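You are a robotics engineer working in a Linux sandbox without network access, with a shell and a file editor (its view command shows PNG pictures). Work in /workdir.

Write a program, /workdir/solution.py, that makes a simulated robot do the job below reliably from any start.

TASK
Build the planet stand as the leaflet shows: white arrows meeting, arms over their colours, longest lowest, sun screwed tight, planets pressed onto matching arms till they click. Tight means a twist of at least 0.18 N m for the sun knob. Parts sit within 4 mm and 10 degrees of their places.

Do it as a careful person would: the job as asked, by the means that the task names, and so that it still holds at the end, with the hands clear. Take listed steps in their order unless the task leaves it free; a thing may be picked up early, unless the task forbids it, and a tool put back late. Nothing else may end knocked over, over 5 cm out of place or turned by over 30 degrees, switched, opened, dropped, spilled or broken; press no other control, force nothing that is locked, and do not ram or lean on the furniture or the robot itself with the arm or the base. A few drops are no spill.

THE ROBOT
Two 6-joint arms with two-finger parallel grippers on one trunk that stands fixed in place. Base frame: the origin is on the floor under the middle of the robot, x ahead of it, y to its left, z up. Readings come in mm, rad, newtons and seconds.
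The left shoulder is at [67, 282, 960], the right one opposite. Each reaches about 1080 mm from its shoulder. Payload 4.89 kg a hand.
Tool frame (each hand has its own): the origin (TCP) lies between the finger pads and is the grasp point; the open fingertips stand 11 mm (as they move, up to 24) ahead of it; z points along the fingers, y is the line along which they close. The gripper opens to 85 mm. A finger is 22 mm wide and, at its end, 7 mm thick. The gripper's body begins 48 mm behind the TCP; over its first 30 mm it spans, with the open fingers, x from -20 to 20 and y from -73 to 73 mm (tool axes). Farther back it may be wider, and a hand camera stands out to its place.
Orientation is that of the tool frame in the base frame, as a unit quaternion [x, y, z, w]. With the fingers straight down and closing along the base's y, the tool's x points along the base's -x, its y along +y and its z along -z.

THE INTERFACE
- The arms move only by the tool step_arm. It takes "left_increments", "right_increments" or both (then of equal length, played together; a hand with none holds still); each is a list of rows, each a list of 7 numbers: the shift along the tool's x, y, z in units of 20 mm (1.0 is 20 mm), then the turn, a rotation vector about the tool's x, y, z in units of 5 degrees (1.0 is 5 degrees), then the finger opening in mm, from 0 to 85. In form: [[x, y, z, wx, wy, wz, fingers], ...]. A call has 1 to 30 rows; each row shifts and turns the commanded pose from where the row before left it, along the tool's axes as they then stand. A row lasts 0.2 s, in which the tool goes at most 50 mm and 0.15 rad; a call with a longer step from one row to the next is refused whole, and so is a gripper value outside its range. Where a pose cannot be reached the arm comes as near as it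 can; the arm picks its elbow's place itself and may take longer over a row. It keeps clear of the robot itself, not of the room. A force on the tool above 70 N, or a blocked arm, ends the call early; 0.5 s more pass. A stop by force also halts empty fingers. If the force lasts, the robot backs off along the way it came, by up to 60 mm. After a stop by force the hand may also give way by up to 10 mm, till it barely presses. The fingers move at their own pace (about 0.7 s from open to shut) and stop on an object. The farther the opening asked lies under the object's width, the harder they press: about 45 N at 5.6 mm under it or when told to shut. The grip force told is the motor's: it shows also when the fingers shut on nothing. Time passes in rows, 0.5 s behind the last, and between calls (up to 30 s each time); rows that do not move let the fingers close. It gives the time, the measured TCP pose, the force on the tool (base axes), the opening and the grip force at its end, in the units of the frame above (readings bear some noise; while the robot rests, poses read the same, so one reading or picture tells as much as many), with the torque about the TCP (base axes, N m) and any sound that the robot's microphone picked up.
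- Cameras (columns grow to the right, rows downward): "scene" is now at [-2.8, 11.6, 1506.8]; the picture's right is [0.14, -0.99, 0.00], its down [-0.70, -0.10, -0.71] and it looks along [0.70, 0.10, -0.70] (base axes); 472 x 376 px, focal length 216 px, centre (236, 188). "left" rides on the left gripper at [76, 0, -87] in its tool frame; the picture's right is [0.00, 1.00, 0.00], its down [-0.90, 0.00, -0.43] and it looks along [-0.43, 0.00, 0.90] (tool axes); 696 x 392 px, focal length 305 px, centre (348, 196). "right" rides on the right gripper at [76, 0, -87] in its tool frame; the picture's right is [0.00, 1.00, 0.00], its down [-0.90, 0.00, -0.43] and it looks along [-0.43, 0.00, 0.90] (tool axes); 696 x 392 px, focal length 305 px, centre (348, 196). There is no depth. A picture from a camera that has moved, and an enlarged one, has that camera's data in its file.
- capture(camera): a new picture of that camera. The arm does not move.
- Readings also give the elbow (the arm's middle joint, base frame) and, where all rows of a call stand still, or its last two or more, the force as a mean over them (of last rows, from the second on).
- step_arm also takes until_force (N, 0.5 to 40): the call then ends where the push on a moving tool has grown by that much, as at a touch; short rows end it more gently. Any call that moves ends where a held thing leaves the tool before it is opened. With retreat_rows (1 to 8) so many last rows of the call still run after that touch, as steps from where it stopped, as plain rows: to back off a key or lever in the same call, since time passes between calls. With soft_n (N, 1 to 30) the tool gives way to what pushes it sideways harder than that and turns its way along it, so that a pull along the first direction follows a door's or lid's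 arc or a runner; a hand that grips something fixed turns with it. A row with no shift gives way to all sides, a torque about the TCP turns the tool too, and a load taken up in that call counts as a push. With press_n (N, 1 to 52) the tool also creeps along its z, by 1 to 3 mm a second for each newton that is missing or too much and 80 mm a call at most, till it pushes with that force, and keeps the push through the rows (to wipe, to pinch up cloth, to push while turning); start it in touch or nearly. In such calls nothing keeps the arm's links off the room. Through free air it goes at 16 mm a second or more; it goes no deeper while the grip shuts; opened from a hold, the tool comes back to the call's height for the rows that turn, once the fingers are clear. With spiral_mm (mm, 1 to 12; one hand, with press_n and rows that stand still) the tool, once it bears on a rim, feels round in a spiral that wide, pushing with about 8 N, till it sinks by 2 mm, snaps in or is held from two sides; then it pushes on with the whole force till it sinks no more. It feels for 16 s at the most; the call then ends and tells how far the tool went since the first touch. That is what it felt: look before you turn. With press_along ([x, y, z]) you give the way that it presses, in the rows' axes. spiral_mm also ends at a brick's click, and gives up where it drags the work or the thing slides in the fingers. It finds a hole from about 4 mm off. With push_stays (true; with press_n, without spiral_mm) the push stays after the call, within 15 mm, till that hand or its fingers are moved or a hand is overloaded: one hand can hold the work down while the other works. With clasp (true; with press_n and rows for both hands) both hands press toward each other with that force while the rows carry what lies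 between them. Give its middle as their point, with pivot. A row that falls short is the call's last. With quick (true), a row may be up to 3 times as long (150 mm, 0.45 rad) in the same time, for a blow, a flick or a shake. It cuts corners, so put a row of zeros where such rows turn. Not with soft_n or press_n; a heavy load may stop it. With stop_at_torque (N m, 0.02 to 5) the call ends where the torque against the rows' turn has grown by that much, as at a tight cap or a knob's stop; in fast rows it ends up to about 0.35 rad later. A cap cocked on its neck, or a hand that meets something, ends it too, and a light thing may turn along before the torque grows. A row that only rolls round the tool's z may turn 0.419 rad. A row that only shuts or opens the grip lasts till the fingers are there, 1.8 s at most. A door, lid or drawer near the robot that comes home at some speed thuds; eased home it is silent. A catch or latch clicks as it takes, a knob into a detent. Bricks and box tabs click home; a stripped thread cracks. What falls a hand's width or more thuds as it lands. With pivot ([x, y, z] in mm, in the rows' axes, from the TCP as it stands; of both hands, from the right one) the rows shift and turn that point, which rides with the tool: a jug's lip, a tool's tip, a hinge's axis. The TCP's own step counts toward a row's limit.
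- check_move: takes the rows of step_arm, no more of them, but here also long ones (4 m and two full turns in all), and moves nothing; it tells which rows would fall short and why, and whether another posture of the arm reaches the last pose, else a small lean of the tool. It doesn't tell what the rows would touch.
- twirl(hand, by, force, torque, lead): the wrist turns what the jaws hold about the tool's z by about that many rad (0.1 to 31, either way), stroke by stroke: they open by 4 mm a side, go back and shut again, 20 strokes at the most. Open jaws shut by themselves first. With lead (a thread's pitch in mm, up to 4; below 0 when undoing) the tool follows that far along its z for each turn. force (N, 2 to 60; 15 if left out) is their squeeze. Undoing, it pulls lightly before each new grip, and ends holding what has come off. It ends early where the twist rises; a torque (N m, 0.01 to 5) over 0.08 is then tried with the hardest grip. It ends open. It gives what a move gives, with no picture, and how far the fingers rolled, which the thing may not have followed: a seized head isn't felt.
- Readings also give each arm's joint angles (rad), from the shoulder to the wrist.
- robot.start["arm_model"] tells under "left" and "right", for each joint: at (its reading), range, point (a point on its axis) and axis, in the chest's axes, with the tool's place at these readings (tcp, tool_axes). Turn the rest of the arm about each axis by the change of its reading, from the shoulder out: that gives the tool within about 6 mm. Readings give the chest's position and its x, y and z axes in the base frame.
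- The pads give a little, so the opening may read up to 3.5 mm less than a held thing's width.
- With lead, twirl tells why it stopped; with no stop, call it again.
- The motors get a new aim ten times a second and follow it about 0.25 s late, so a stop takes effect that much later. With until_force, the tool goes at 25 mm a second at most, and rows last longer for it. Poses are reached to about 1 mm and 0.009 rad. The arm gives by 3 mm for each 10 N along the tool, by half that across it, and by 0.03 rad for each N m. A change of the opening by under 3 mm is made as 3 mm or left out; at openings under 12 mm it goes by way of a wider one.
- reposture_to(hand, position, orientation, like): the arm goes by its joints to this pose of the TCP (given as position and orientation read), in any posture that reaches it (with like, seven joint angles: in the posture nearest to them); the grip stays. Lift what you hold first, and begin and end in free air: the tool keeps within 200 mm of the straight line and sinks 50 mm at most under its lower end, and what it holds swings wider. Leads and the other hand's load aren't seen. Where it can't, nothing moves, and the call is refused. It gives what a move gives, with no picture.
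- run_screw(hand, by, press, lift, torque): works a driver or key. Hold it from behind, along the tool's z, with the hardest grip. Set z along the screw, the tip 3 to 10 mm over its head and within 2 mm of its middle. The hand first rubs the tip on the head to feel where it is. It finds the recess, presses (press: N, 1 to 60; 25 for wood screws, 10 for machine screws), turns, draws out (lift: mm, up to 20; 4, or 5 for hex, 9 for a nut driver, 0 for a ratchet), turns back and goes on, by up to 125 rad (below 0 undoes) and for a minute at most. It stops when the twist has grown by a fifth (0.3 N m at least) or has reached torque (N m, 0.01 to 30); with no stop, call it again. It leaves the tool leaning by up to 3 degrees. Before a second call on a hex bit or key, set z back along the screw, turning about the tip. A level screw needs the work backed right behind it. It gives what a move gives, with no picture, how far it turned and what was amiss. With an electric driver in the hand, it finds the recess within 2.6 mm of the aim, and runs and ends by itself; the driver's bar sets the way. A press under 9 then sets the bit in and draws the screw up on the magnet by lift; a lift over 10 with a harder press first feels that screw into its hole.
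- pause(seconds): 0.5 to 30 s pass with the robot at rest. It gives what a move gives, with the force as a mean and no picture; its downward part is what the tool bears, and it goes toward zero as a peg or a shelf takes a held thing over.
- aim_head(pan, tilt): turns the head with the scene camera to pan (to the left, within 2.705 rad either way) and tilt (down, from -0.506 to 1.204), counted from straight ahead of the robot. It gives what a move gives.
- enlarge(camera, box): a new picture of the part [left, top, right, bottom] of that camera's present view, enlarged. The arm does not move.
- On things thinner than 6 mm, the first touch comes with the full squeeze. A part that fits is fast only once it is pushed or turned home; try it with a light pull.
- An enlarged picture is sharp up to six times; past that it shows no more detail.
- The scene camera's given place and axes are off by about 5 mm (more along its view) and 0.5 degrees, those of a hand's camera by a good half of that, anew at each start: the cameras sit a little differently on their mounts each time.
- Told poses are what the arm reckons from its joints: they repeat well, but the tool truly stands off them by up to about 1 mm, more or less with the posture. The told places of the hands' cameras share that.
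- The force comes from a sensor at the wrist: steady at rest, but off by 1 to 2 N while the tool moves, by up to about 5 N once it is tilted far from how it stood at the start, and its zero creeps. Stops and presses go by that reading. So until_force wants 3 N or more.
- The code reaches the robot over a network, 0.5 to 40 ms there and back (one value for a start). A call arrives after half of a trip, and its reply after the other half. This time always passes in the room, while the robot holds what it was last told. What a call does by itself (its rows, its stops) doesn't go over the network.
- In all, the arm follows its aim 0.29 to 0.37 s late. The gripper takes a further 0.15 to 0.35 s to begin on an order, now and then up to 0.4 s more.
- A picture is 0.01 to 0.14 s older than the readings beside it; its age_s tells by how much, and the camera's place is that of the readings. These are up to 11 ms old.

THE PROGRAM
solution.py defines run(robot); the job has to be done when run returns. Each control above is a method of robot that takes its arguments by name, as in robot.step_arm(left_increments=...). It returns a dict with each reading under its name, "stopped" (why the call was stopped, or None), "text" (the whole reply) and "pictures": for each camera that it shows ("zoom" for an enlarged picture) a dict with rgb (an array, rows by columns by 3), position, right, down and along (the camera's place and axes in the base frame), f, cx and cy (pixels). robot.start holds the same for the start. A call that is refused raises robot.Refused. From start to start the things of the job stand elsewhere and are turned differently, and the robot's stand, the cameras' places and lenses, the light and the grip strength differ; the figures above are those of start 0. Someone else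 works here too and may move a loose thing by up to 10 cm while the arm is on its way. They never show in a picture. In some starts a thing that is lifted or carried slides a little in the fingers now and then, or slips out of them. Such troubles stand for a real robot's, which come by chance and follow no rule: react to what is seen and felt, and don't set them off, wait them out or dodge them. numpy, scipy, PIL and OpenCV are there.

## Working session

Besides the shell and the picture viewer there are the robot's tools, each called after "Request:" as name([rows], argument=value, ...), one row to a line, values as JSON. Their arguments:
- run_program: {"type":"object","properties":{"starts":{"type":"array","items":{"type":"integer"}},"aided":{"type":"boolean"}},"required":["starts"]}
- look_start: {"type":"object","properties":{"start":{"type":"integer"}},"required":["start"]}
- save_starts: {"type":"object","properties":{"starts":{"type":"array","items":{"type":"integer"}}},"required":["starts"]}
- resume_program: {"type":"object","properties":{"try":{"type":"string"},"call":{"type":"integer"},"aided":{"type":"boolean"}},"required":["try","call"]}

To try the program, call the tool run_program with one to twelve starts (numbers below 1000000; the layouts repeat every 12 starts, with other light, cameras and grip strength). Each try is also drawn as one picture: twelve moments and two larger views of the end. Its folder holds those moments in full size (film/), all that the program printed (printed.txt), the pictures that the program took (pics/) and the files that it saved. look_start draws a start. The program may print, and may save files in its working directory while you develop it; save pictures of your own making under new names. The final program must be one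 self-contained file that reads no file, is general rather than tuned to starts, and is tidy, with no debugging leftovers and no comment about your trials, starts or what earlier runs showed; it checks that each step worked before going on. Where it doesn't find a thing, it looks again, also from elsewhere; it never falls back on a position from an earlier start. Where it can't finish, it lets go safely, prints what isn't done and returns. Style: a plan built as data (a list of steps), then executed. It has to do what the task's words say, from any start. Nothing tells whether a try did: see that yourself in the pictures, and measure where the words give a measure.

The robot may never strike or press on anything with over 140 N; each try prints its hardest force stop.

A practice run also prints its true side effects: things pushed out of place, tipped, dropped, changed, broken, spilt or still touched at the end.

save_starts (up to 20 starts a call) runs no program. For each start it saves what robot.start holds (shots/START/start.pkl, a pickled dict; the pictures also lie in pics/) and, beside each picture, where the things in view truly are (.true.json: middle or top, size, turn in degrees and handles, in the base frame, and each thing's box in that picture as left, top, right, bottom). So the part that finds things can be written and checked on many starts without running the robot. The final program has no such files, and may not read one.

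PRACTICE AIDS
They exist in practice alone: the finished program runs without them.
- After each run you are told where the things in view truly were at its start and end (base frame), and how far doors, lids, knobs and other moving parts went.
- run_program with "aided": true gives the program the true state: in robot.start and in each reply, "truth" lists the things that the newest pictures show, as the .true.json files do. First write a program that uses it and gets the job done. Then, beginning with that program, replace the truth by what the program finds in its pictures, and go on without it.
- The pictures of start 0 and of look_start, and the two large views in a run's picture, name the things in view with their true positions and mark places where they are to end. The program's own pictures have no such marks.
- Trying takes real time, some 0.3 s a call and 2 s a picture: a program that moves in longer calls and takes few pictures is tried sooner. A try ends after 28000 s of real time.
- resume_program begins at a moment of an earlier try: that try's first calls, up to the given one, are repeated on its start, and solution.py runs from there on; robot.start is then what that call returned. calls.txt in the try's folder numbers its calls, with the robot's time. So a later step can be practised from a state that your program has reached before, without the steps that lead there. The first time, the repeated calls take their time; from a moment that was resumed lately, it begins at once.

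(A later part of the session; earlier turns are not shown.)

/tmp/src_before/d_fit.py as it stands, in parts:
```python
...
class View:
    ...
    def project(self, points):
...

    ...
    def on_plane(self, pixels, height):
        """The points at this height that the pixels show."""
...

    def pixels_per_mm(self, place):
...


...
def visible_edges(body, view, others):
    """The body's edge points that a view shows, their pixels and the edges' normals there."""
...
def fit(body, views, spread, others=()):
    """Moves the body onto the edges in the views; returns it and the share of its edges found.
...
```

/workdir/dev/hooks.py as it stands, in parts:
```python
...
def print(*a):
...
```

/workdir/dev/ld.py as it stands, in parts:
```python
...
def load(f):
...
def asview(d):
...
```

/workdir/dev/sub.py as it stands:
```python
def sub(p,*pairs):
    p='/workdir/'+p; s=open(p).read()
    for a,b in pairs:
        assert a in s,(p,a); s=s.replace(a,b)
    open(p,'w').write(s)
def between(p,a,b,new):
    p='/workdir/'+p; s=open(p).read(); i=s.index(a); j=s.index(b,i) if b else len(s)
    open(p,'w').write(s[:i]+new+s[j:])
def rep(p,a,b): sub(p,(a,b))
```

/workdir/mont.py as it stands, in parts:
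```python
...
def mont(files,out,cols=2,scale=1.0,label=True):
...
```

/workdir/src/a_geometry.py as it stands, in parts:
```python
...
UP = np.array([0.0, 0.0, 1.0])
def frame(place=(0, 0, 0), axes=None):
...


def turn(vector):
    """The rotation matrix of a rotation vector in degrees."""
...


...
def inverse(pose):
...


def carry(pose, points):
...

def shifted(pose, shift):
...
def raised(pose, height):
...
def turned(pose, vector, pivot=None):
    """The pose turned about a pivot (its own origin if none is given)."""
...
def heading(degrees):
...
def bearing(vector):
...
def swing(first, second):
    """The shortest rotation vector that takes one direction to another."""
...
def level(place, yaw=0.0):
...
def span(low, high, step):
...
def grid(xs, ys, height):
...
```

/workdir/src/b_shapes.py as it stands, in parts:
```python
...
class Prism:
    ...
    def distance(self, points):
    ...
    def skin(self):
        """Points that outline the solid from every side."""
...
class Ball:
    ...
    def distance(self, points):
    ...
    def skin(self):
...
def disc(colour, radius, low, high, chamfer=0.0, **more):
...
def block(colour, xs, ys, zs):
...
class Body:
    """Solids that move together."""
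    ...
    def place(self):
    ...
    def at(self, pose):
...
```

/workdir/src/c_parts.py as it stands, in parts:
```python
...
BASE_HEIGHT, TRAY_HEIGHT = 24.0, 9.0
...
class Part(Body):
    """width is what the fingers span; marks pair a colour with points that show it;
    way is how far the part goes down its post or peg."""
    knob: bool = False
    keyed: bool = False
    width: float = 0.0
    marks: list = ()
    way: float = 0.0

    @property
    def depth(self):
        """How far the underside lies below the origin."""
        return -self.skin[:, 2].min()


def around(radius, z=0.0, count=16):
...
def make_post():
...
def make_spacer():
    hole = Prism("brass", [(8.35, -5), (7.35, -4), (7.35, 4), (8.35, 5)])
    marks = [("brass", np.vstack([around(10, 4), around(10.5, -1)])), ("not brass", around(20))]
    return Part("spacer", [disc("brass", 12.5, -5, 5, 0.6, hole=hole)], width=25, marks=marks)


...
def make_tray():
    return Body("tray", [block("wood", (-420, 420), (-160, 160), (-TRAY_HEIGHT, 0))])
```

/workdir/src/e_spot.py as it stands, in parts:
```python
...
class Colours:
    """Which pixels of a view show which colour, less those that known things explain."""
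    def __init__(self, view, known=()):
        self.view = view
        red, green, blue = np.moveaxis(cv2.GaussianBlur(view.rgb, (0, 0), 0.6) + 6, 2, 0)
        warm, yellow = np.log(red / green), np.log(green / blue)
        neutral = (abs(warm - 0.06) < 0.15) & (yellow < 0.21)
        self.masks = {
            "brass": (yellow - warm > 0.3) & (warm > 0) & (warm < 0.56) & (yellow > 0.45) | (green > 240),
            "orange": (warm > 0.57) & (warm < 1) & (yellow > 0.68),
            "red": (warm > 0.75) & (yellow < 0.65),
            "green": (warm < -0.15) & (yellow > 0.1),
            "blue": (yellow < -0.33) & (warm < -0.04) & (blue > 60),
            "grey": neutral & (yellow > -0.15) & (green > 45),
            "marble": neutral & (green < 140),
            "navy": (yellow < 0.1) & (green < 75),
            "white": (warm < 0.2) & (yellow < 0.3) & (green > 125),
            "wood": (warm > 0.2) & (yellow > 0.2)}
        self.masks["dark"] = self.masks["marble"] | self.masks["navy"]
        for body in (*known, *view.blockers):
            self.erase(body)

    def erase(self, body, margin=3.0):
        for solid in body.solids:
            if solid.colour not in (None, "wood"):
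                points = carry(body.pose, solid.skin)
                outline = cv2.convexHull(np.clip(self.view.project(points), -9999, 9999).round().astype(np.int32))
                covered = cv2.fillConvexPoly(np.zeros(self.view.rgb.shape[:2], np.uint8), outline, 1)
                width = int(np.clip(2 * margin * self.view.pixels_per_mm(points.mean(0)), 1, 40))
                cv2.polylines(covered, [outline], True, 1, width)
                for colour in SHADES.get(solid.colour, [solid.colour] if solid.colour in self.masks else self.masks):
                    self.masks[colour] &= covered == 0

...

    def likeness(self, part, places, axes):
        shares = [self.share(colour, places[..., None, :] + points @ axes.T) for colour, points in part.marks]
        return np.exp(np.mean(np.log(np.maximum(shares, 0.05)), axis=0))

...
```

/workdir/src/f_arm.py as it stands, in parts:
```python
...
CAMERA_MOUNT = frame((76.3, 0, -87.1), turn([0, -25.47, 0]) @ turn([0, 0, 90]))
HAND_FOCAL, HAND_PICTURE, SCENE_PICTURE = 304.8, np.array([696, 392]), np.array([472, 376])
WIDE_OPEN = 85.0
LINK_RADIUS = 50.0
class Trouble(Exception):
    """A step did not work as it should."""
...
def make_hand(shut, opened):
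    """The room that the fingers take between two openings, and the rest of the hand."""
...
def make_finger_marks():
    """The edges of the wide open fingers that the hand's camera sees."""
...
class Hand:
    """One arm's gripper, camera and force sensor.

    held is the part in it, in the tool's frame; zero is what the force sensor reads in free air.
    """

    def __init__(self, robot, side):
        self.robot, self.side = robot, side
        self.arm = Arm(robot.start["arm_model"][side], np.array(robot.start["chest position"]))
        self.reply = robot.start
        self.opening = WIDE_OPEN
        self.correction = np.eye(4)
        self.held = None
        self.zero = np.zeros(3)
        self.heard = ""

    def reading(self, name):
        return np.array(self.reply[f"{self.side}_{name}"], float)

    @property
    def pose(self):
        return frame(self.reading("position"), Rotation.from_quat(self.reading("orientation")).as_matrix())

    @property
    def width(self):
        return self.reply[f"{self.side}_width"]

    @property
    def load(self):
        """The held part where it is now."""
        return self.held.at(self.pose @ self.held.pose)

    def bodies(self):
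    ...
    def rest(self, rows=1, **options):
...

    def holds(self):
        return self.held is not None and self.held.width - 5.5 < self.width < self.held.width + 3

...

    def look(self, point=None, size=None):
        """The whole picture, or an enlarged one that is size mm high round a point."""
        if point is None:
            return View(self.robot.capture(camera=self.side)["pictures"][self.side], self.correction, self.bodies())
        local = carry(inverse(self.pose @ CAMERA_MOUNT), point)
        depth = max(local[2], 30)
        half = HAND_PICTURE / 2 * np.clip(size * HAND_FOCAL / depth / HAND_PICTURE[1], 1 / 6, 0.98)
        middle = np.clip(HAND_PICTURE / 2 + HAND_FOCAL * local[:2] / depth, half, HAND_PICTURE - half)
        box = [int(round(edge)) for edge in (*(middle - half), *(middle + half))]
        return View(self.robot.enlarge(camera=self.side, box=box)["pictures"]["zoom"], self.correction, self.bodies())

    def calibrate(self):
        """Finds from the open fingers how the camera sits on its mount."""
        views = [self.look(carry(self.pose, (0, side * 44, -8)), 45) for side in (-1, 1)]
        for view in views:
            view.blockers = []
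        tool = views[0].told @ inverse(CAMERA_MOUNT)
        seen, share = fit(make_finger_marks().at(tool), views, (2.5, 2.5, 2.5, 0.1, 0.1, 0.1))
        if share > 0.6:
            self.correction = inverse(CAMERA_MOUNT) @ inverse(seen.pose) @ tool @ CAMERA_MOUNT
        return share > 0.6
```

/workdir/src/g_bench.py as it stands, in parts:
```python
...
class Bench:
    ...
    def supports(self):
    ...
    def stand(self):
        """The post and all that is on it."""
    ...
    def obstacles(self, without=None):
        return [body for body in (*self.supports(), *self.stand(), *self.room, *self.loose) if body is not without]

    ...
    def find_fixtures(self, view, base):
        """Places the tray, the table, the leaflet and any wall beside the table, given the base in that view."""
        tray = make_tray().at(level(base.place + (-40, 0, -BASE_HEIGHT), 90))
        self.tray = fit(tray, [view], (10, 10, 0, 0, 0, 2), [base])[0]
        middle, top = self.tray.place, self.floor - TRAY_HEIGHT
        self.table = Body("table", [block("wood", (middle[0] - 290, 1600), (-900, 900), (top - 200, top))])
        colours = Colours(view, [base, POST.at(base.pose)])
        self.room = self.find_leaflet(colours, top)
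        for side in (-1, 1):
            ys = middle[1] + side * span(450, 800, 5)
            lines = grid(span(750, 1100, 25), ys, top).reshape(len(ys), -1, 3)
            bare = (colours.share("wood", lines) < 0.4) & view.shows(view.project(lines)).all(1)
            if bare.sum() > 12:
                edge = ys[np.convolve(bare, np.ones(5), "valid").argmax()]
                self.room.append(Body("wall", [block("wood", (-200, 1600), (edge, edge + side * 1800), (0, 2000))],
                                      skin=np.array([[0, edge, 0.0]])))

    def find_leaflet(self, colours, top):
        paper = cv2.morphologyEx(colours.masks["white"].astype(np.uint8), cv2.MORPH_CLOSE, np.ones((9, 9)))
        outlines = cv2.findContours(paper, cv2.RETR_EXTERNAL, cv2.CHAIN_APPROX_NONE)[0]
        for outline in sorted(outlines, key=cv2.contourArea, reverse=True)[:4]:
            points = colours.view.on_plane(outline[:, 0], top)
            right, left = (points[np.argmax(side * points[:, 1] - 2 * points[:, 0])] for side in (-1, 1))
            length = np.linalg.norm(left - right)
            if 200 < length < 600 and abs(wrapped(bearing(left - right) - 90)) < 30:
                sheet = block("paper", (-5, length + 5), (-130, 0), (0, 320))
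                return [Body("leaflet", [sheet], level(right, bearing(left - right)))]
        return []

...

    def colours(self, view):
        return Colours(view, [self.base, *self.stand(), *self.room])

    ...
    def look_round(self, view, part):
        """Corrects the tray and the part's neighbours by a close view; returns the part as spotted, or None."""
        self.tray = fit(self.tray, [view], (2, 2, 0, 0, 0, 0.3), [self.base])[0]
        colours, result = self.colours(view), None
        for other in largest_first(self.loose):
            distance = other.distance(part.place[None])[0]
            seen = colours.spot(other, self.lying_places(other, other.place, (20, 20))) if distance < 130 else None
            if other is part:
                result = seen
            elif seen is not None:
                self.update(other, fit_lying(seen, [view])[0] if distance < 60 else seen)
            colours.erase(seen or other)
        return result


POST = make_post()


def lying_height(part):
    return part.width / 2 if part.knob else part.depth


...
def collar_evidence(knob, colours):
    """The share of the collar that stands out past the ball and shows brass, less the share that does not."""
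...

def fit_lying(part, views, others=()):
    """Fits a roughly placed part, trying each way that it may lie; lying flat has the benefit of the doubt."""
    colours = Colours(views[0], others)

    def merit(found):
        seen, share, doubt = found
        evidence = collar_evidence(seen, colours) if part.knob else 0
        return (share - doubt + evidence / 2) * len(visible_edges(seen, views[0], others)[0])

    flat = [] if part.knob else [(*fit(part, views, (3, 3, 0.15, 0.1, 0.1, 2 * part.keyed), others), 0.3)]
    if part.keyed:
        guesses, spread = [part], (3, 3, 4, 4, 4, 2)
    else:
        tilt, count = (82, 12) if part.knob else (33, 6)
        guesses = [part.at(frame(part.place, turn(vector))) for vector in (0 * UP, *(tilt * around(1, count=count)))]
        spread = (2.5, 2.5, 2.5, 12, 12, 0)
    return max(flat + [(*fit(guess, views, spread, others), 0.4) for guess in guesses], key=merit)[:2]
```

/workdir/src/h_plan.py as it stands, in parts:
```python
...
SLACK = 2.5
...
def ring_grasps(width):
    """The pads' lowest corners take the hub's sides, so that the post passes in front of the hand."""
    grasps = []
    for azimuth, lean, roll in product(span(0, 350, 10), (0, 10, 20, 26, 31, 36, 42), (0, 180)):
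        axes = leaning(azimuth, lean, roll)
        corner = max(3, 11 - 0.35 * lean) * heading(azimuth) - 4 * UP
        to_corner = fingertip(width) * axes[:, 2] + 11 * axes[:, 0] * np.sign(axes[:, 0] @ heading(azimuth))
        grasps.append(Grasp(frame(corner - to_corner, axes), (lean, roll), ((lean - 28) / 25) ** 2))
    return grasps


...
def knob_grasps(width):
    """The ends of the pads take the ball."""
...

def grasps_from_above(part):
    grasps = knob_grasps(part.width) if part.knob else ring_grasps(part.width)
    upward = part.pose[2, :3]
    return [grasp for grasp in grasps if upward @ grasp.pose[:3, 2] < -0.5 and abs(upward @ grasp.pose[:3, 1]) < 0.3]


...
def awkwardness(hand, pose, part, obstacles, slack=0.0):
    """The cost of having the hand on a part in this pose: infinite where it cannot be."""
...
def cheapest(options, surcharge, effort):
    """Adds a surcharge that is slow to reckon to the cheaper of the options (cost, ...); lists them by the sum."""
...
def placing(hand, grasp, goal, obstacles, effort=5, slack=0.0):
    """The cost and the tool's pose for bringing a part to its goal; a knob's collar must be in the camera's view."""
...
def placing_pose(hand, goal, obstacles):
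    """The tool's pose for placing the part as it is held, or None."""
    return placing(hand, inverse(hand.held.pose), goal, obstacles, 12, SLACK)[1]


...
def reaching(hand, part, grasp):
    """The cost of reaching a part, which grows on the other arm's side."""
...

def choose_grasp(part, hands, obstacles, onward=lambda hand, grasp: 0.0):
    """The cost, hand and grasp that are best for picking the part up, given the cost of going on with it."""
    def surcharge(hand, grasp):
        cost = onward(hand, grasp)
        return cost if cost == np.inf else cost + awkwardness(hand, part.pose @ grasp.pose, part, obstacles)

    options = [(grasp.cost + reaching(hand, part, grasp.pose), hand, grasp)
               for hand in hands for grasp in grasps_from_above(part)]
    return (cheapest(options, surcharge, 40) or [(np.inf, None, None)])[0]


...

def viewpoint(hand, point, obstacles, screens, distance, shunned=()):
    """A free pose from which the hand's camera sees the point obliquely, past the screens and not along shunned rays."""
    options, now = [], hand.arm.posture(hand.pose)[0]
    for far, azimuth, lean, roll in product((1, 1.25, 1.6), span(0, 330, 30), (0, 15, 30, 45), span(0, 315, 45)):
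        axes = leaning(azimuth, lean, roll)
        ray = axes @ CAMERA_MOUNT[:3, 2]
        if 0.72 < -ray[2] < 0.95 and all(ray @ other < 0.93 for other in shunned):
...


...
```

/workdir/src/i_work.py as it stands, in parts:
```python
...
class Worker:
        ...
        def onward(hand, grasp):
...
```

```bash
cd /workdir; cat > /tmp/t6.py <<'E'
import sys,glob; sys.path.insert(0,'/workdir/dev')
from ld import *
for s in (0,1,2,3,6,7,9,10):
    out=[]
    for f in sorted(glob.glob(f'/workdir/runs/027_start{s}/round*.pkl')):
        b,v,p=load(f); v=asview(v)
        if not p.knob: continue
        c=b.colours(v)
        for q in b.loose: c.erase(q,6)
        n,lab,st,cen=cv2.connectedComponentsWithStats(c.masks['brass'].astype(np.uint8))
        for i in range(1,n):
            P=v.on_plane(cen[i],b.floor+4); a=st[i,4]/v.pixels_per_mm(P)**2
            L=carry(inverse(b.tray.pose),P)
            if 12<a<70 and abs(L[0])<420 and abs(L[1])<160 and L[0]>150: out.append((*L[:2],a))
    out=np.array(out); res=[]
    while len(out):
        m=np.linalg.norm(out[:,:2]-out[0,:2],axis=1)<7; res.append((*out[m].mean(0).round(0).astype(int).tolist(),int(m.sum()))); out=out[~m]
    print(s,sorted(res,key=lambda r:r[1]))
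E
python3 /tmp/t6.py; python3 - <<'E'
import sys,glob; sys.path.insert(0,'/workdir/dev')
from ld import *
mont([sorted(glob.glob(f'/workdir/runs/027_start{s}/survey2?.jpg'))[0] for s in (5,6,7,9)],'/tmp/m.png',2,0.48)
for s in range(12):
    w,n,parts=load(f'/workdir/runs/027_start{s}/state0.pkl'); print(s,[((b.place-w.bench.base.place).round(),round(bearing(b.pose[:3,0])),round(b.solids[0].longer+65)*2) for b in w.bench.room if b.name=='leaflet'],[round(b.skin[0,1]-w.bench.base.place[1]) for b in w.bench.room if b.name=='wall'])
E
```

```text
0 [(386, -125, 29, 3), (386, -63, 24, 4), (386, -1, 23, 5), (385, 61, 29, 5), (385, 123, 25, 3), (329, 136, 56, 1), (274, 141, 14, 1), (330, 150, 34, 1)]
1 [(387, -123, 24, 1), (380, -121, 23, 1), (382, -61, 32, 2), (374, -30, 36, 2), (366, -21, 64, 1), (386, -1, 28, 1), (383, 60, 37, 2), (231, 74, 62, 1), (385, 123, 24, 3)]
2 [(386, -123, 29, 1), (385, -61, 30, 5), (385, 0, 26, 6), (385, 62, 25, 4), (348, 67, 45, 2), (385, 123, 24, 4)]
3 [(384, -125, 24, 2), (384, -63, 35, 2), (402, -48, 27, 1), (411, -46, 51, 1), (385, -2, 29, 4), (385, 61, 22, 5), (261, 74, 49, 1), (275, 83, 70, 1), (385, 123, 25, 4)]
6 [(386, -125, 31, 6), (385, -61, 27, 2), (385, 0, 24, 9), (386, 60, 16, 7), (208, 120, 18, 1), (385, 123, 18, 4)]
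7 [(386, -124, 22, 3), (418, -63, 21, 1), (385, -62, 18, 4), (381, -59, 25, 1), (384, -2, 24, 5), (384, 60, 24, 3), (302, 64, 22, 3), (152, 73, 39, 2), (331, 78, 35, 2), (311, 89, 42, 2), (384, 121, 34, 3)]
9 [(385, -125, 24, 7), (385, -62, 27, 2), (385, 0, 21, 2), (385, 61, 19, 2), (385, 124, 26, 1)]
10 [(385, -125, 20, 1), (385, -63, 31, 4), (385, -1, 29, 4), (385, 61, 33, 5), (416, 80, 16, 1), (264, 88, 50, 1), (366, 123, 28, 1), (385, 123, 25, 4)]
0 [(array([ 145., -119.,  -33.]), 79, 436)] [620]
1 [(array([-53., 621., -33.]), 65, 510)] [614]
2 [(array([ 156., -287.,  -33.]), 85, 432)] [-664, 616]
3 [(array([ 195., -248.,  -33.]), 90, 434)] [607]
4 [(array([-593.,  417.,  -33.]), 93, 236)] [614]
5 [] [617]
6 [(array([  5., 627., -33.]), 70, 494)] [612]
7 [(array([ 71., 624., -33.]), 73, 408)] [614]
8 [(array([ 187., -232.,  -33.]), 91, 430)] [613]
9 [(array([ 165., -275.,  -33.]), 84, 430)] [616]
10 [(array([ 173., -247.,  -33.]), 93, 434)] [617]
11 [(array([ 202., -174.,  -33.]), 92, 434)] [613]
```

View /tmp/m.png

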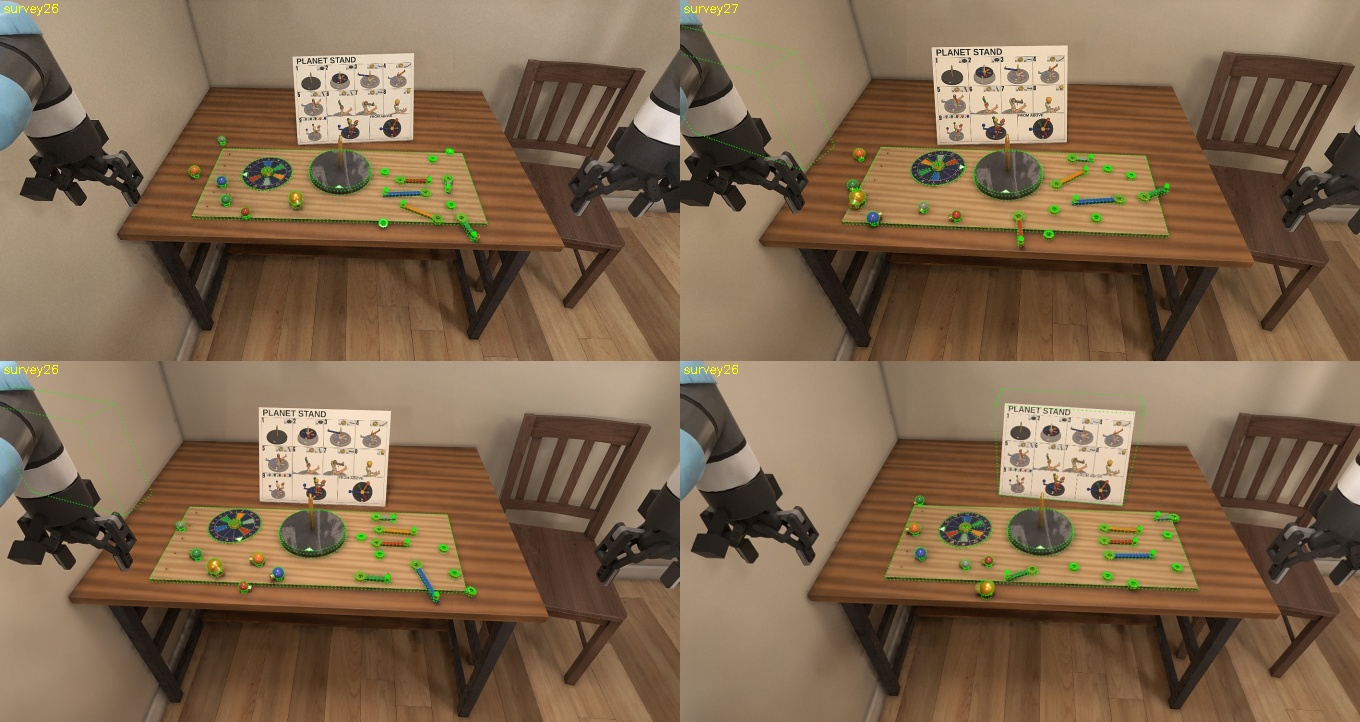

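```bash
cd /workdir; rm -rf /tmp/src_before; cp -r src /tmp/src_before; cat > /tmp/p2.py <<'E'
import sys; sys.path.insert(0,'/workdir/dev')
from sub import *
# ---- parts
rep('src/c_parts.py','''    """width is what the fingers span; marks pair a colour with points that show it;
    way is how far the part goes down its post or peg."""''','''    """width is what the fingers span; marks pair a colour with points that show it, rough marks do so
    however the part lies; way is how far the part goes down its post or peg."""''')
rep('src/c_parts.py','''    marks: list = ()
''','''    marks: list = ()
    rough_marks: list = ()
''')
rep('src/c_parts.py','''    return Part("spacer", [disc("brass", 12.5, -5, 5, 0.6, hole=hole)], width=25, marks=marks)''',
'''    rough_marks = [("brass", np.vstack([around(4, 1), around(7, 4), around(4, 7)])), ("not brass", around(22))]
    return Part("spacer", [disc("brass", 12.5, -5, 5, 0.6, hole=hole)], width=25, marks=marks, rough_marks=rough_marks)''')
rep('src/c_parts.py','''(-TRAY_HEIGHT, 0))])
''','''(-TRAY_HEIGHT, 0))])


def make_pins():
    return Body("pins", [disc("brass", 2.8, 0, 8, at=(385, y)) for y in span(-124, 124, 62)])


def make_leaflet():
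    across = span(-200, 200, 20)
    marks = [("white", grid(12, across, 45)), ("white", grid(2, across, 8)), ("wood", grid(-12, across, 0)),
             ("wood", grid(span(0, 40, 10), (-228, 228), 0)), ("white", grid((4, 8), (-205, 205), 20))]
    return Part("leaflet", [block("paper", (0, 130), (-222, 222), (0, 320))], keyed=True, marks=marks)
''')
# ---- spotting
rep('src/e_spot.py','''"red": (warm > 0.75) & (yellow < 0.65),''','''"red": (warm > 0.75) & (yellow < 0.65) | (warm > 0.4) & (yellow < 0.4 * warm),''')
rep('src/e_spot.py','''            if solid.colour not in (None, "wood"):
                points = carry(body.pose, solid.skin)
''','''            points = carry(body.pose, solid.skin)
            points = points[carry(inverse(self.view.pose), points)[:, 2] > 10]
            if solid.colour not in (None, "wood") and len(points):
''')
between('src/e_spot.py','    def likeness(',None,'''    def likeness(self, marks, places, yaw):
        shares = [self.share(colour, places[..., None, :] + points @ turn(yaw * UP).T) for colour, points in marks]
        return np.exp(np.mean(np.log(np.maximum(shares, 0.05)), axis=0))

    def match(self, marks, places, yaws):
        """The level pose at which the marks fit best, or None."""
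        colour, points = marks[0]
        places = places[self.share(colour, places[:, None] + points[::len(points) // 8]) > 0.45]
        places = places[self.share(colour, places[:, None] + points) > 0.55]
        if len(places) == 0:
            return None
        scores = np.array([self.likeness(marks, places, yaw) for yaw in yaws])
        best_yaw, best_place = np.unravel_index(scores.argmax(), scores.shape)
        if scores.max() < 0.7:
            return None
        alike = (scores[best_yaw] > scores.max() - 0.03) & (np.linalg.norm(places - places[best_place], axis=1) < 8)
        return level(places[alike].mean(0), yaws[best_yaw])

    def spot(self, part, places):
        """The part, level, at the best of the places for its origin, or None."""
        for marks in filter(None, (part.marks, part.rough_marks)):
            pose = self.match(marks, places, span(0, 357, 3) if part.keyed else [0.0])
            if pose is not None:
                return part.at(pose)
        return None


''')
# ---- hand
rep('src/f_arm.py','''    held is the part in it, in the tool's frame; zero is what the force sensor reads in free air.''',
'''    held is the part in it, in the tool's frame, and picked_at where the tool took it;
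    zero is what the force sensor reads in free air.''')
rep('src/f_arm.py','''        self.held = None
        self.zero''','''        self.held = self.picked_at = None
        self.zero''')
rep('src/f_arm.py','''    @property
    def load(self):''','''    @property
    def squeeze(self):
        return self.reply[f"{self.side}_grasp_force"]

    @property
    def load(self):''')
between('src/f_arm.py','    def holds(self):','    def look(','''    def pinches(self, part):
        return self.squeeze > 5 and part.width - 5.5 < self.width < part.width + 3

    def check_grip(self):
        part = self.held
        if part is not None and not self.pinches(part):
            self.rest(3)
            if not self.pinches(part):
                self.held = None
                raise Trouble(f"the {part.name} is no longer in the fingers")

''')
rep('src/f_arm.py','''        seen, share = fit(make_finger_marks().at(tool), views, (2.5, 2.5, 2.5, 0.1, 0.1, 0.1))
        if share > 0.6:
            self.correction = inverse(CAMERA_MOUNT) @ inverse(seen.pose) @ tool @ CAMERA_MOUNT
        return share > 0.6
''','''        guesses = [make_finger_marks().at(tool @ frame(offset * UP)) for offset in (0, -5, 5, -10, 10)]
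        seen, share = max((fit(guess, views, (2.5, 2.5, 2.5, 0.1, 0.1, 0.1)) for guess in guesses),
                          key=lambda found: found[1])
        if share > 0.6:
            self.correction = inverse(CAMERA_MOUNT) @ inverse(seen.pose) @ tool @ CAMERA_MOUNT
''')
rep('src/f_arm.py','WIDE_OPEN = 85.0','SHUT, WIDE_OPEN = 0.0, 85.0')
# ---- bench
rep('src/g_bench.py','''        return [body for body in (*self.supports(), *self.stand(), *self.room, *self.loose) if body is not without]''',
'''        bodies = (*self.supports(), PINS.at(self.tray.pose), *self.stand(), *self.room, *self.loose)
        return [body for body in bodies if body is not without]''')
rep('src/g_bench.py','''        self.room = self.find_leaflet(colours, top)
''','''        leaflet = colours.spot(make_leaflet(), grid(middle[0] + span(160, 330, 5), middle[1] + span(-250, 250, 8), top))
        self.room = [leaflet] if leaflet is not None else []
''')
between('src/g_bench.py','    def find_leaflet(','    def colours(','''    def ground(self, places):
        """The height of the table, the tray or the base at these places."""
        places = places * (1, 1, 0) + (self.floor - 1) * UP
        on_tray, on_base = self.tray.distance(places) < 0, self.base.distance(places + 12 * UP) < 0
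        return self.floor + np.select([on_base, on_tray], [BASE_HEIGHT, 0], -TRAY_HEIGHT)

    def levels(self, part):
        """The heights of what a roughly placed part may lie on."""
        return np.unique(self.ground(np.vstack([part.points(), part.place + around(part.width / 2 + 6)])))

    def lying_places(self, part, middle, reach):
        """Where the part's origin would be if it lay round there."""
        places = grid(middle[0] + span(-reach[0], reach[0], 2.5), middle[1] + span(-reach[1], reach[1], 2.5), 0.0)
        return places + np.outer(self.ground(places) + (part.width / 2 if part.knob else part.depth), UP)

''')
rep('src/g_bench.py','''fit_lying(seen, [view])[0] if distance < 60''','''fit_lying(seen, view, self.levels(seen))[0] if distance < 60''')
rep('src/g_bench.py','''POST = make_post()


def lying_height(part):
    return part.width / 2 if part.knob else part.depth
''','''POST, PINS = make_post(), make_pins()
''')
between('src/g_bench.py','def fit_lying(',None,'''def attitudes(part):
    """The axes of a part lying in each way that it may; a spacer on its rim has its top toward the robot."""
    if part.keyed:
        return [turn(bearing(part.pose[:3, 0]) * UP)]
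    tilts = 82 * around(1, count=12) if part.knob else [*33 * around(1, count=6), *90 * heading(span(195, 345, 30))]
    return [turn(vector) for vector in (0 * UP, *tilts)]


def fit_lying(part, view, levels, others=()):
    """Fits a roughly placed part, trying each way that it may lie; lying flat has the benefit of the doubt."""
    colours = Colours(view, others)

    def guesses(ways):
        return [part.at(frame(view.on_plane(view.project(part.place), height - (part.skin @ axes[2]).min()), axes))
                for axes in ways for height in levels]

    def merit(found):
        seen, share, doubt = found
        evidence = collar_evidence(seen, colours) if part.knob else 0
        return (share - doubt + evidence / 2) * len(visible_edges(seen, view, others)[0])

    found = [] if part.knob else [(*fit(guess, [view], (3, 3, 0.15, 0.1, 0.1, 2 * part.keyed), others), 0.3)
                                  for guess in guesses(attitudes(part)[:1])]
    if all(share < 0.85 for _, share, _ in found):
        spread = (3, 3, 4, 4, 4, 2) if part.keyed else (2.5, 2.5, 2.5, 12, 12, 0)
        found += [(*fit(guess, [view], spread, others), 0.4) for guess in guesses(attitudes(part))]
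    return max(found, key=merit)[:2]


''')
# ---- planning
rep('src/h_plan.py','(0, 10, 20, 26, 31, 36, 42), (0, 180)','(0, 10, 20, 26, 31, 36, 42, 50, 60, 70), (0, 180)')
rep('src/h_plan.py','corner = max(3, 11 - 0.35 * lean) * heading','corner = np.interp(lean, (0, 23, 42, 70), (11, 3, 3, -3)) * heading')
rep('src/h_plan.py','''def grasps_from_above(part):
    grasps = knob_grasps(part.width) if part.knob else ring_grasps(part.width)
    upward = part.pose[2, :3]
    return [grasp for grasp in grasps if upward @ grasp.pose[:3, 2] < -0.5 and abs(upward @ grasp.pose[:3, 1]) < 0.3]
''','''def grasps_from_above(part, lift=0.0):
    """The grasps that suit the part as it lies, made shallower by the lift."""
    grasps = knob_grasps(part.width) if part.knob else ring_grasps(part.width)
    upward = part.pose[2, :3]
    return [replace(grasp, pose=shifted(grasp.pose, lift * upward)) if lift else grasp for grasp in grasps
            if upward @ grasp.pose[:3, 2] < -0.55 and abs(upward @ grasp.pose[:3, 1]) < 0.3]
''')
rep('src/h_plan.py','''    """The tool's pose for placing the part as it is held, or None."""
    return placing(hand, inverse(hand.held.pose), goal, obstacles, 12, SLACK)[1]
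''','''    """The tool's pose for placing the part as it is held, or None; a ring may be let go just short of its seat."""
    short = 0.0 if goal.knob else SLACK
    pose = placing(hand, inverse(hand.held.pose), goal.at(raised(goal.pose, short)), obstacles, 12, SLACK)[1]
    return None if pose is None else raised(pose, -short)
''')
between('src/h_plan.py','def choose_grasp(','def viewpoint(','''def no_cost(hand, grasp):
    return 0.0


def choose_grasp(part, hands, obstacles, shunned, onward=no_cost, lift=0.0):
    """The cost, hand and grasp that are best for picking the part up, given the cost of going on with it.

    Closing the fingers along a shunned direction costs extra.
    """
    def surcharge(hand, grasp):
        cost = onward(hand, grasp)
        return cost if cost == np.inf else cost + awkwardness(hand, part.pose @ grasp.pose, part, obstacles)

    def dislike(grasp):
        return 3 * sum(abs(direction @ part.pose[:3, :3] @ grasp.pose[:3, 1]) > 0.92 for direction in shunned)

    options = [(grasp.cost + dislike(grasp) + reaching(hand, part, grasp.pose), hand, grasp)
               for hand in hands for grasp in grasps_from_above(part, lift)]
    return (cheapest(options, surcharge, 40) or [(np.inf, None, None)])[0]


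def resting_poses(hand, bench):
    """The held part, level or as it was picked up, turned every way on clear places of the tray; each with its cost."""
    others = [body for body in bench.obstacles() if body not in (bench.table, bench.tray)]
    axes = (hand.picked_at @ hand.held.pose)[:3, :3]
    part = hand.held.at(frame(axes=axes if hand.held.knob else turn(swing(axes[:, 2], UP)) @ axes))
    fingers = make_hand(round(part.width), round(part.width))[0].at(part.pose @ inverse(hand.held.pose))
    height = -min(part.points()[:, 2].min(), fingers.points()[:, 2].min() + 1)
    places = carry(bench.tray.pose, grid(span(-360, 360, 30), span(-130, 130, 26), height))
    for yaw in span(0, 340, 20):
        laid = turned(part.pose, yaw * UP)
        points = places[:, None] + carry(laid, part.skin[::len(part.skin) // 40])
        room = np.min([body.distance(points).min(1) for body in others], axis=0)
        inside = bench.tray.distance(points * (1, 1, 0) + (bench.floor - 4) * UP).max(1) < -3.9
        for place, free in zip(places[inside & (room > 12)], room[inside & (room > 12)]):
            yield 3 * np.exp(-free / 20) + (place[0] - 650) / 300, part.at(shifted(laid, place))


def laying_pose(hand, hands, bench, onward):
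    """The tool's pose for laying the held part where a hand can go on with it, or anywhere clear, or where it was."""
    grasp, obstacles = inverse(hand.held.pose), bench.obstacles()
    options = [(cost + reaching(hand, laid, grasp), laid) for cost, laid in resting_poses(hand, bench)]
    options = [option for option in options if option[0] < np.inf]
    if not options:
        return hand.picked_at
    sequels = cheapest([(next_grasp.cost, taker, next_grasp) for taker in hands
                        for next_grasp in grasps_from_above(options[0][1])], onward, 60)[:12:2]
    relays = [(cost + later + reaching(taker, laid, next_grasp.pose), laid, taker, next_grasp.pose)
              for cost, laid in options for later, taker, next_grasp in sequels]

    def laying(laid):
        return awkwardness(hand, laid.pose @ grasp, laid, obstacles, 2 * SLACK)

    def relaying(laid, taker, next_grasp):
        cost = laying(laid)
        return cost if cost == np.inf else cost + awkwardness(taker, laid.pose @ next_grasp, laid, obstacles)

    found = cheapest(sorted(relays, key=lambda relay: relay[0])[:600], relaying, 20) or cheapest(options, laying, 10)
    return found[0][1].pose @ grasp if found else hand.picked_at


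''')
E
python3 /tmp/p2.py; grep -n "rest = Body" -B5 -A6 src/h_plan.py | head -30
```

```text
73-def awkwardness(hand, pose, part, obstacles, slack=0.0):
74-    """The cost of having the hand on a part in this pose: infinite where it cannot be."""
75-    strain = hand.arm.strain(pose, slack) + hand.arm.strain(raised(pose, 40), slack) / 2
76-    if strain == np.inf:
77-        return strain
78:    rest = Body("rest", part.solids[1:], part.pose) if part.solids[1:] else None
79-    fingers, palm = gaps(hand, pose, obstacles + ([rest] if rest else []), part.width, part.width + PLAY).T
80-    if fingers.min() < -slack or palm.min() < 3 - slack:
81-        return np.inf
82-    return strain + 2 * np.exp(-fingers / 2.5).sum() + 3 * np.exp(-palm / 6).sum()
83-
84-
```

```bash
cd /workdir && wc -l src/*.py dev/*.py && cat src/a_geometry.py src/b_shapes.py
```

```text
   102 src/a_geometry.py
   161 src/b_shapes.py
   118 src/c_parts.py
   146 src/d_fit.py
    77 src/e_spot.py
   233 src/f_arm.py
   196 src/g_bench.py
   277 src/h_plan.py
   297 src/i_work.py
   274 src/j_steps.py
    15 dev/b1.py
    13 dev/build.py
    27 dev/c1.py
    50 dev/cal.py
    19 dev/case.py
    37 dev/dims.py
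    25 dev/e1.py
    40 dev/e2.py
    34 dev/e3.py
    64 dev/e4.py
    15 dev/eng.py
   116 dev/hooks.py
    12 dev/ld.py
    59 dev/lib0.py
    55 dev/m1.py
     7 dev/m2.py
    38 dev/m3.py
     7 dev/m4.py
    31 dev/m5.py
    28 dev/m6.py
    20 dev/ov.py
    21 dev/p1.py
    10 dev/p2.py
    16 dev/p3.py
    18 dev/pic.py
     5 dev/show.py
    11 dev/showround.py
     9 dev/sub.py
    17 dev/t1.py
    20 dev/t2.py
     6 dev/t3.py
    20 dev/t4.py
  2746 total
"""Builds the planet stand: dial, five arms with spacers, sun knob, five planets.

Lengths are in mm, forces in N, angles in degrees.  A frame is a 4x4 matrix.
"""
from collections.abc import Callable
from contextlib import suppress
from dataclasses import dataclass, field, replace
from functools import cached_property, lru_cache
from itertools import product

import cv2
import numpy as np
from scipy.ndimage import gaussian_filter1d
from scipy.spatial.transform import Rotation

# --------------------------------------------------------------------------
# Frames
# --------------------------------------------------------------------------

UP = np.array([0.0, 0.0, 1.0])


def frame(place=(0, 0, 0), axes=None):
    result = np.eye(4)
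    result[:3, 3] = place
    if axes is not None:
        result[:3, :3] = axes
    return result


def turn(vector):
    """The rotation matrix of a rotation vector in degrees."""
    return Rotation.from_rotvec(np.radians(vector)).as_matrix()


def turn_between(first, second):
    """The rotation vector in degrees that takes one set of axes to another."""
    return np.degrees(Rotation.from_matrix(second[:3, :3] @ first[:3, :3].T).as_rotvec())


def inverse(pose):
    return frame(-pose[:3, :3].T @ pose[:3, 3], pose[:3, :3].T)


def carry(pose, points):
    return np.asarray(points, float) @ pose[:3, :3].T + pose[:3, 3]


def shifted(pose, shift):
    return frame(pose[:3, 3] + shift, pose[:3, :3])


def raised(pose, height):
    return shifted(pose, height * UP)


def turned(pose, vector, pivot=None):
    """The pose turned about a pivot (its own origin if none is given)."""
    pivot = pose[:3, 3] if pivot is None else pivot
    rotation = turn(vector)
    return frame(pivot + rotation @ (pose[:3, 3] - pivot), rotation @ pose[:3, :3])


def unit(vectors):
    return vectors / np.maximum(np.linalg.norm(vectors, axis=-1, keepdims=True), 1e-9)


def heading(degrees):
    radians = np.radians(np.asarray(degrees, float))
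    return np.stack([np.cos(radians), np.sin(radians), np.zeros_like(radians)], -1)


def bearing(vector):
    return float(np.degrees(np.arctan2(vector[1], vector[0])))


def wrapped(degrees):
    return (degrees + 180) % 360 - 180


def swing(first, second):
    """The shortest rotation vector that takes one direction to another."""
    axis = np.cross(first, second)
    return unit(axis) * np.degrees(np.arctan2(np.linalg.norm(axis), np.dot(first, second)))


def tilt_of(pose):
    return float(np.degrees(np.arccos(np.clip(pose[2, 2], -1, 1))))


def level(place, yaw=0.0):
    return frame(place, turn(yaw * UP))


def span(low, high, step):
    return np.arange(low, high + step / 2, step, dtype=float)


def grid(xs, ys, height):
    return np.stack(np.meshgrid(xs, ys, [height]), -1).reshape(-1, 3)


# --------------------------------------------------------------------------
# Shapes
# --------------------------------------------------------------------------

def line_samples(start, end, spacing):
    """Points along a straight edge, each with the edge's direction: rows of six."""
    count = int(np.clip(round(np.linalg.norm(end - start) / spacing), 1, 120))
    points = start + np.outer((np.arange(count) + 0.5) / count, end - start)
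    return np.hstack([points, np.tile(unit(end - start), (count, 1))])


def circle_samples(centre, radius, spacing, axes=np.eye(3)):
    count = int(np.clip(2 * np.pi * radius / spacing, 12, 96))
    angles = np.arange(count) * 360 / count
    return np.hstack([centre + radius * heading(angles) @ axes.T, heading(angles + 90) @ axes.T])


@dataclass
class Prism:
    """A round, oblong (4 sides) or hexagonal solid along z; outline lists (radius, z) upward."""
    colour: str
    outline: list
    sides: int = 0
    at: tuple = (0.0, 0.0)
    longer: float = 0.0
    hole: "Prism" = None

    def beside(self, points):
        x, y = abs(points[..., 0] - self.at[0]), abs(points[..., 1] - self.at[1])
        if self.sides == 6:
            across = np.maximum(x, 0.5 * x + 0.866 * y)
        elif self.sides == 4:
            across = np.maximum(x - self.longer, y)
        else:
            across = np.hypot(x, y)
        radii, heights = np.transpose(self.outline)
        return across - np.interp(points[..., 2], heights, radii)

    def distance(self, points):
        z = points[..., 2]
        result = np.maximum(self.beside(points), np.maximum(self.outline[0][1] - z, z - self.outline[-1][1]))
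        return result if self.hole is None else np.maximum(result, -self.hole.beside(points))

    def upright_edges(self, radius, z, eye):
        """Where the upright edges, or a round solid's flanks as seen from the eye, pass at height z."""
        if self.sides == 4:
            flat = np.array([[1, 1, 0], [-1, 1, 0], [-1, -1, 0], [1, -1, 0]]) * [radius + self.longer, radius, 0]
        elif self.sides == 6:
            flat = heading(np.arange(30.0, 390, 60)) * radius / 0.866
        else:
            toward = eye[:2] - self.at
            half = np.degrees(np.arccos(min(radius / max(np.linalg.norm(toward), 1e-6), 1.0)))
            flat = heading(bearing(toward) + np.array([-half, half])) * radius
        return flat + [*self.at, z]

    def edges(self, eye, spacing):
        rings = [self.upright_edges(radius, z, eye) for radius, z in self.outline]
        found = [line_samples(a, b, spacing) for low, high in zip(rings, rings[1:])
                 for a, b in zip(low, high) if np.linalg.norm(b - a) > spacing / 2]
        for ring, (radius, z) in zip(rings, self.outline):
            if self.sides:
                found += [line_samples(a, b, spacing) for a, b in zip(ring, np.roll(ring, 1, 0))]
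            else:
                found.append(circle_samples(np.array([*self.at, z]), radius, spacing))
        return np.vstack(found + ([self.hole.edges(eye, spacing)] if self.hole else []))

    @cached_property
    def skin(self):
        """Points that outline the solid from every side."""
        solid = replace(self, hole=None)
        eyes = 1e4 * heading(np.array([0.0] if self.sides else [0.0, 60.0, 120.0]))
        return np.unique(np.vstack([solid.edges(eye, 4.0)[:, :3] for eye in eyes]).round(2), axis=0)


@dataclass
class Ball:
    colour: str
    radius: float

    def distance(self, points):
        return np.linalg.norm(points, axis=-1) - self.radius

    def edges(self, eye, spacing):
        share = self.radius / np.linalg.norm(eye)
        return circle_samples(eye * share ** 2, self.radius * np.sqrt(1 - share ** 2), spacing / 2,
                              turn(swing(UP, unit(eye))))

    @cached_property
    def skin(self):
        return np.vstack([circle_samples(z * self.radius * UP, self.radius * np.sqrt(1 - z * z), 5.0)[:, :3]
                          for z in np.sin(np.radians(np.arange(-80, 81, 20)))])


@dataclass
class Print:
    """Straight edges of a pattern on a surface, each given by its two ends."""
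    ends: np.ndarray
    colour: str = None

    def distance(self, points):
        return np.full(points.shape[:-1], np.inf)

    def edges(self, eye, spacing):
        return np.vstack([line_samples(start, end, spacing) for start, end in np.asarray(self.ends, float)])

    @cached_property
    def skin(self):
        return np.reshape(self.ends, (-1, 3))

    @property
    def inside(self):
        return self.skin.mean(0) + np.vstack([np.zeros(3), self.ends[:, 0] - self.skin.mean(0)]) / 2

    @property
    def outside(self):
        return self.skin.mean(0) + 2 * (self.ends.mean(1) - self.skin.mean(0))


def disc(colour, radius, low, high, chamfer=0.0, **more):
    outline = [(radius - chamfer, low), (radius, low + chamfer), (radius, high - chamfer), (radius - chamfer, high)]
    return Prism(colour, outline if chamfer else outline[1:3], **more)


def block(colour, xs, ys, zs):
    half_x, half_y = abs(xs[1] - xs[0]) / 2, abs(ys[1] - ys[0]) / 2
    return Prism(colour, [(half_y, min(zs)), (half_y, max(zs))], 4, (np.mean(xs), np.mean(ys)), half_x - half_y)


@dataclass(eq=False)
class Body:
    """Solids that move together."""
    name: str
    solids: list
    pose: np.ndarray = field(default_factory=frame)
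    skin: np.ndarray = None

    def __post_init__(self):
        if self.skin is None:
            self.skin = np.vstack([solid.skin for solid in self.solids])

    @property
    def place(self):
        return self.pose[:3, 3]

    def at(self, pose):
        return replace(self, pose=pose)

    def points(self):
        return carry(self.pose, self.skin)

    def distance(self, points):
        local = carry(inverse(self.pose), points)
        return np.min([solid.distance(local) for solid in self.solids], axis=0)


def gap_between(first, second):
    """The least distance between two bodies; below zero where they overlap."""
    gap = second.distance(first.points()).min()
    return gap if gap > 45 else min(gap, first.distance(second.points()).min())
```

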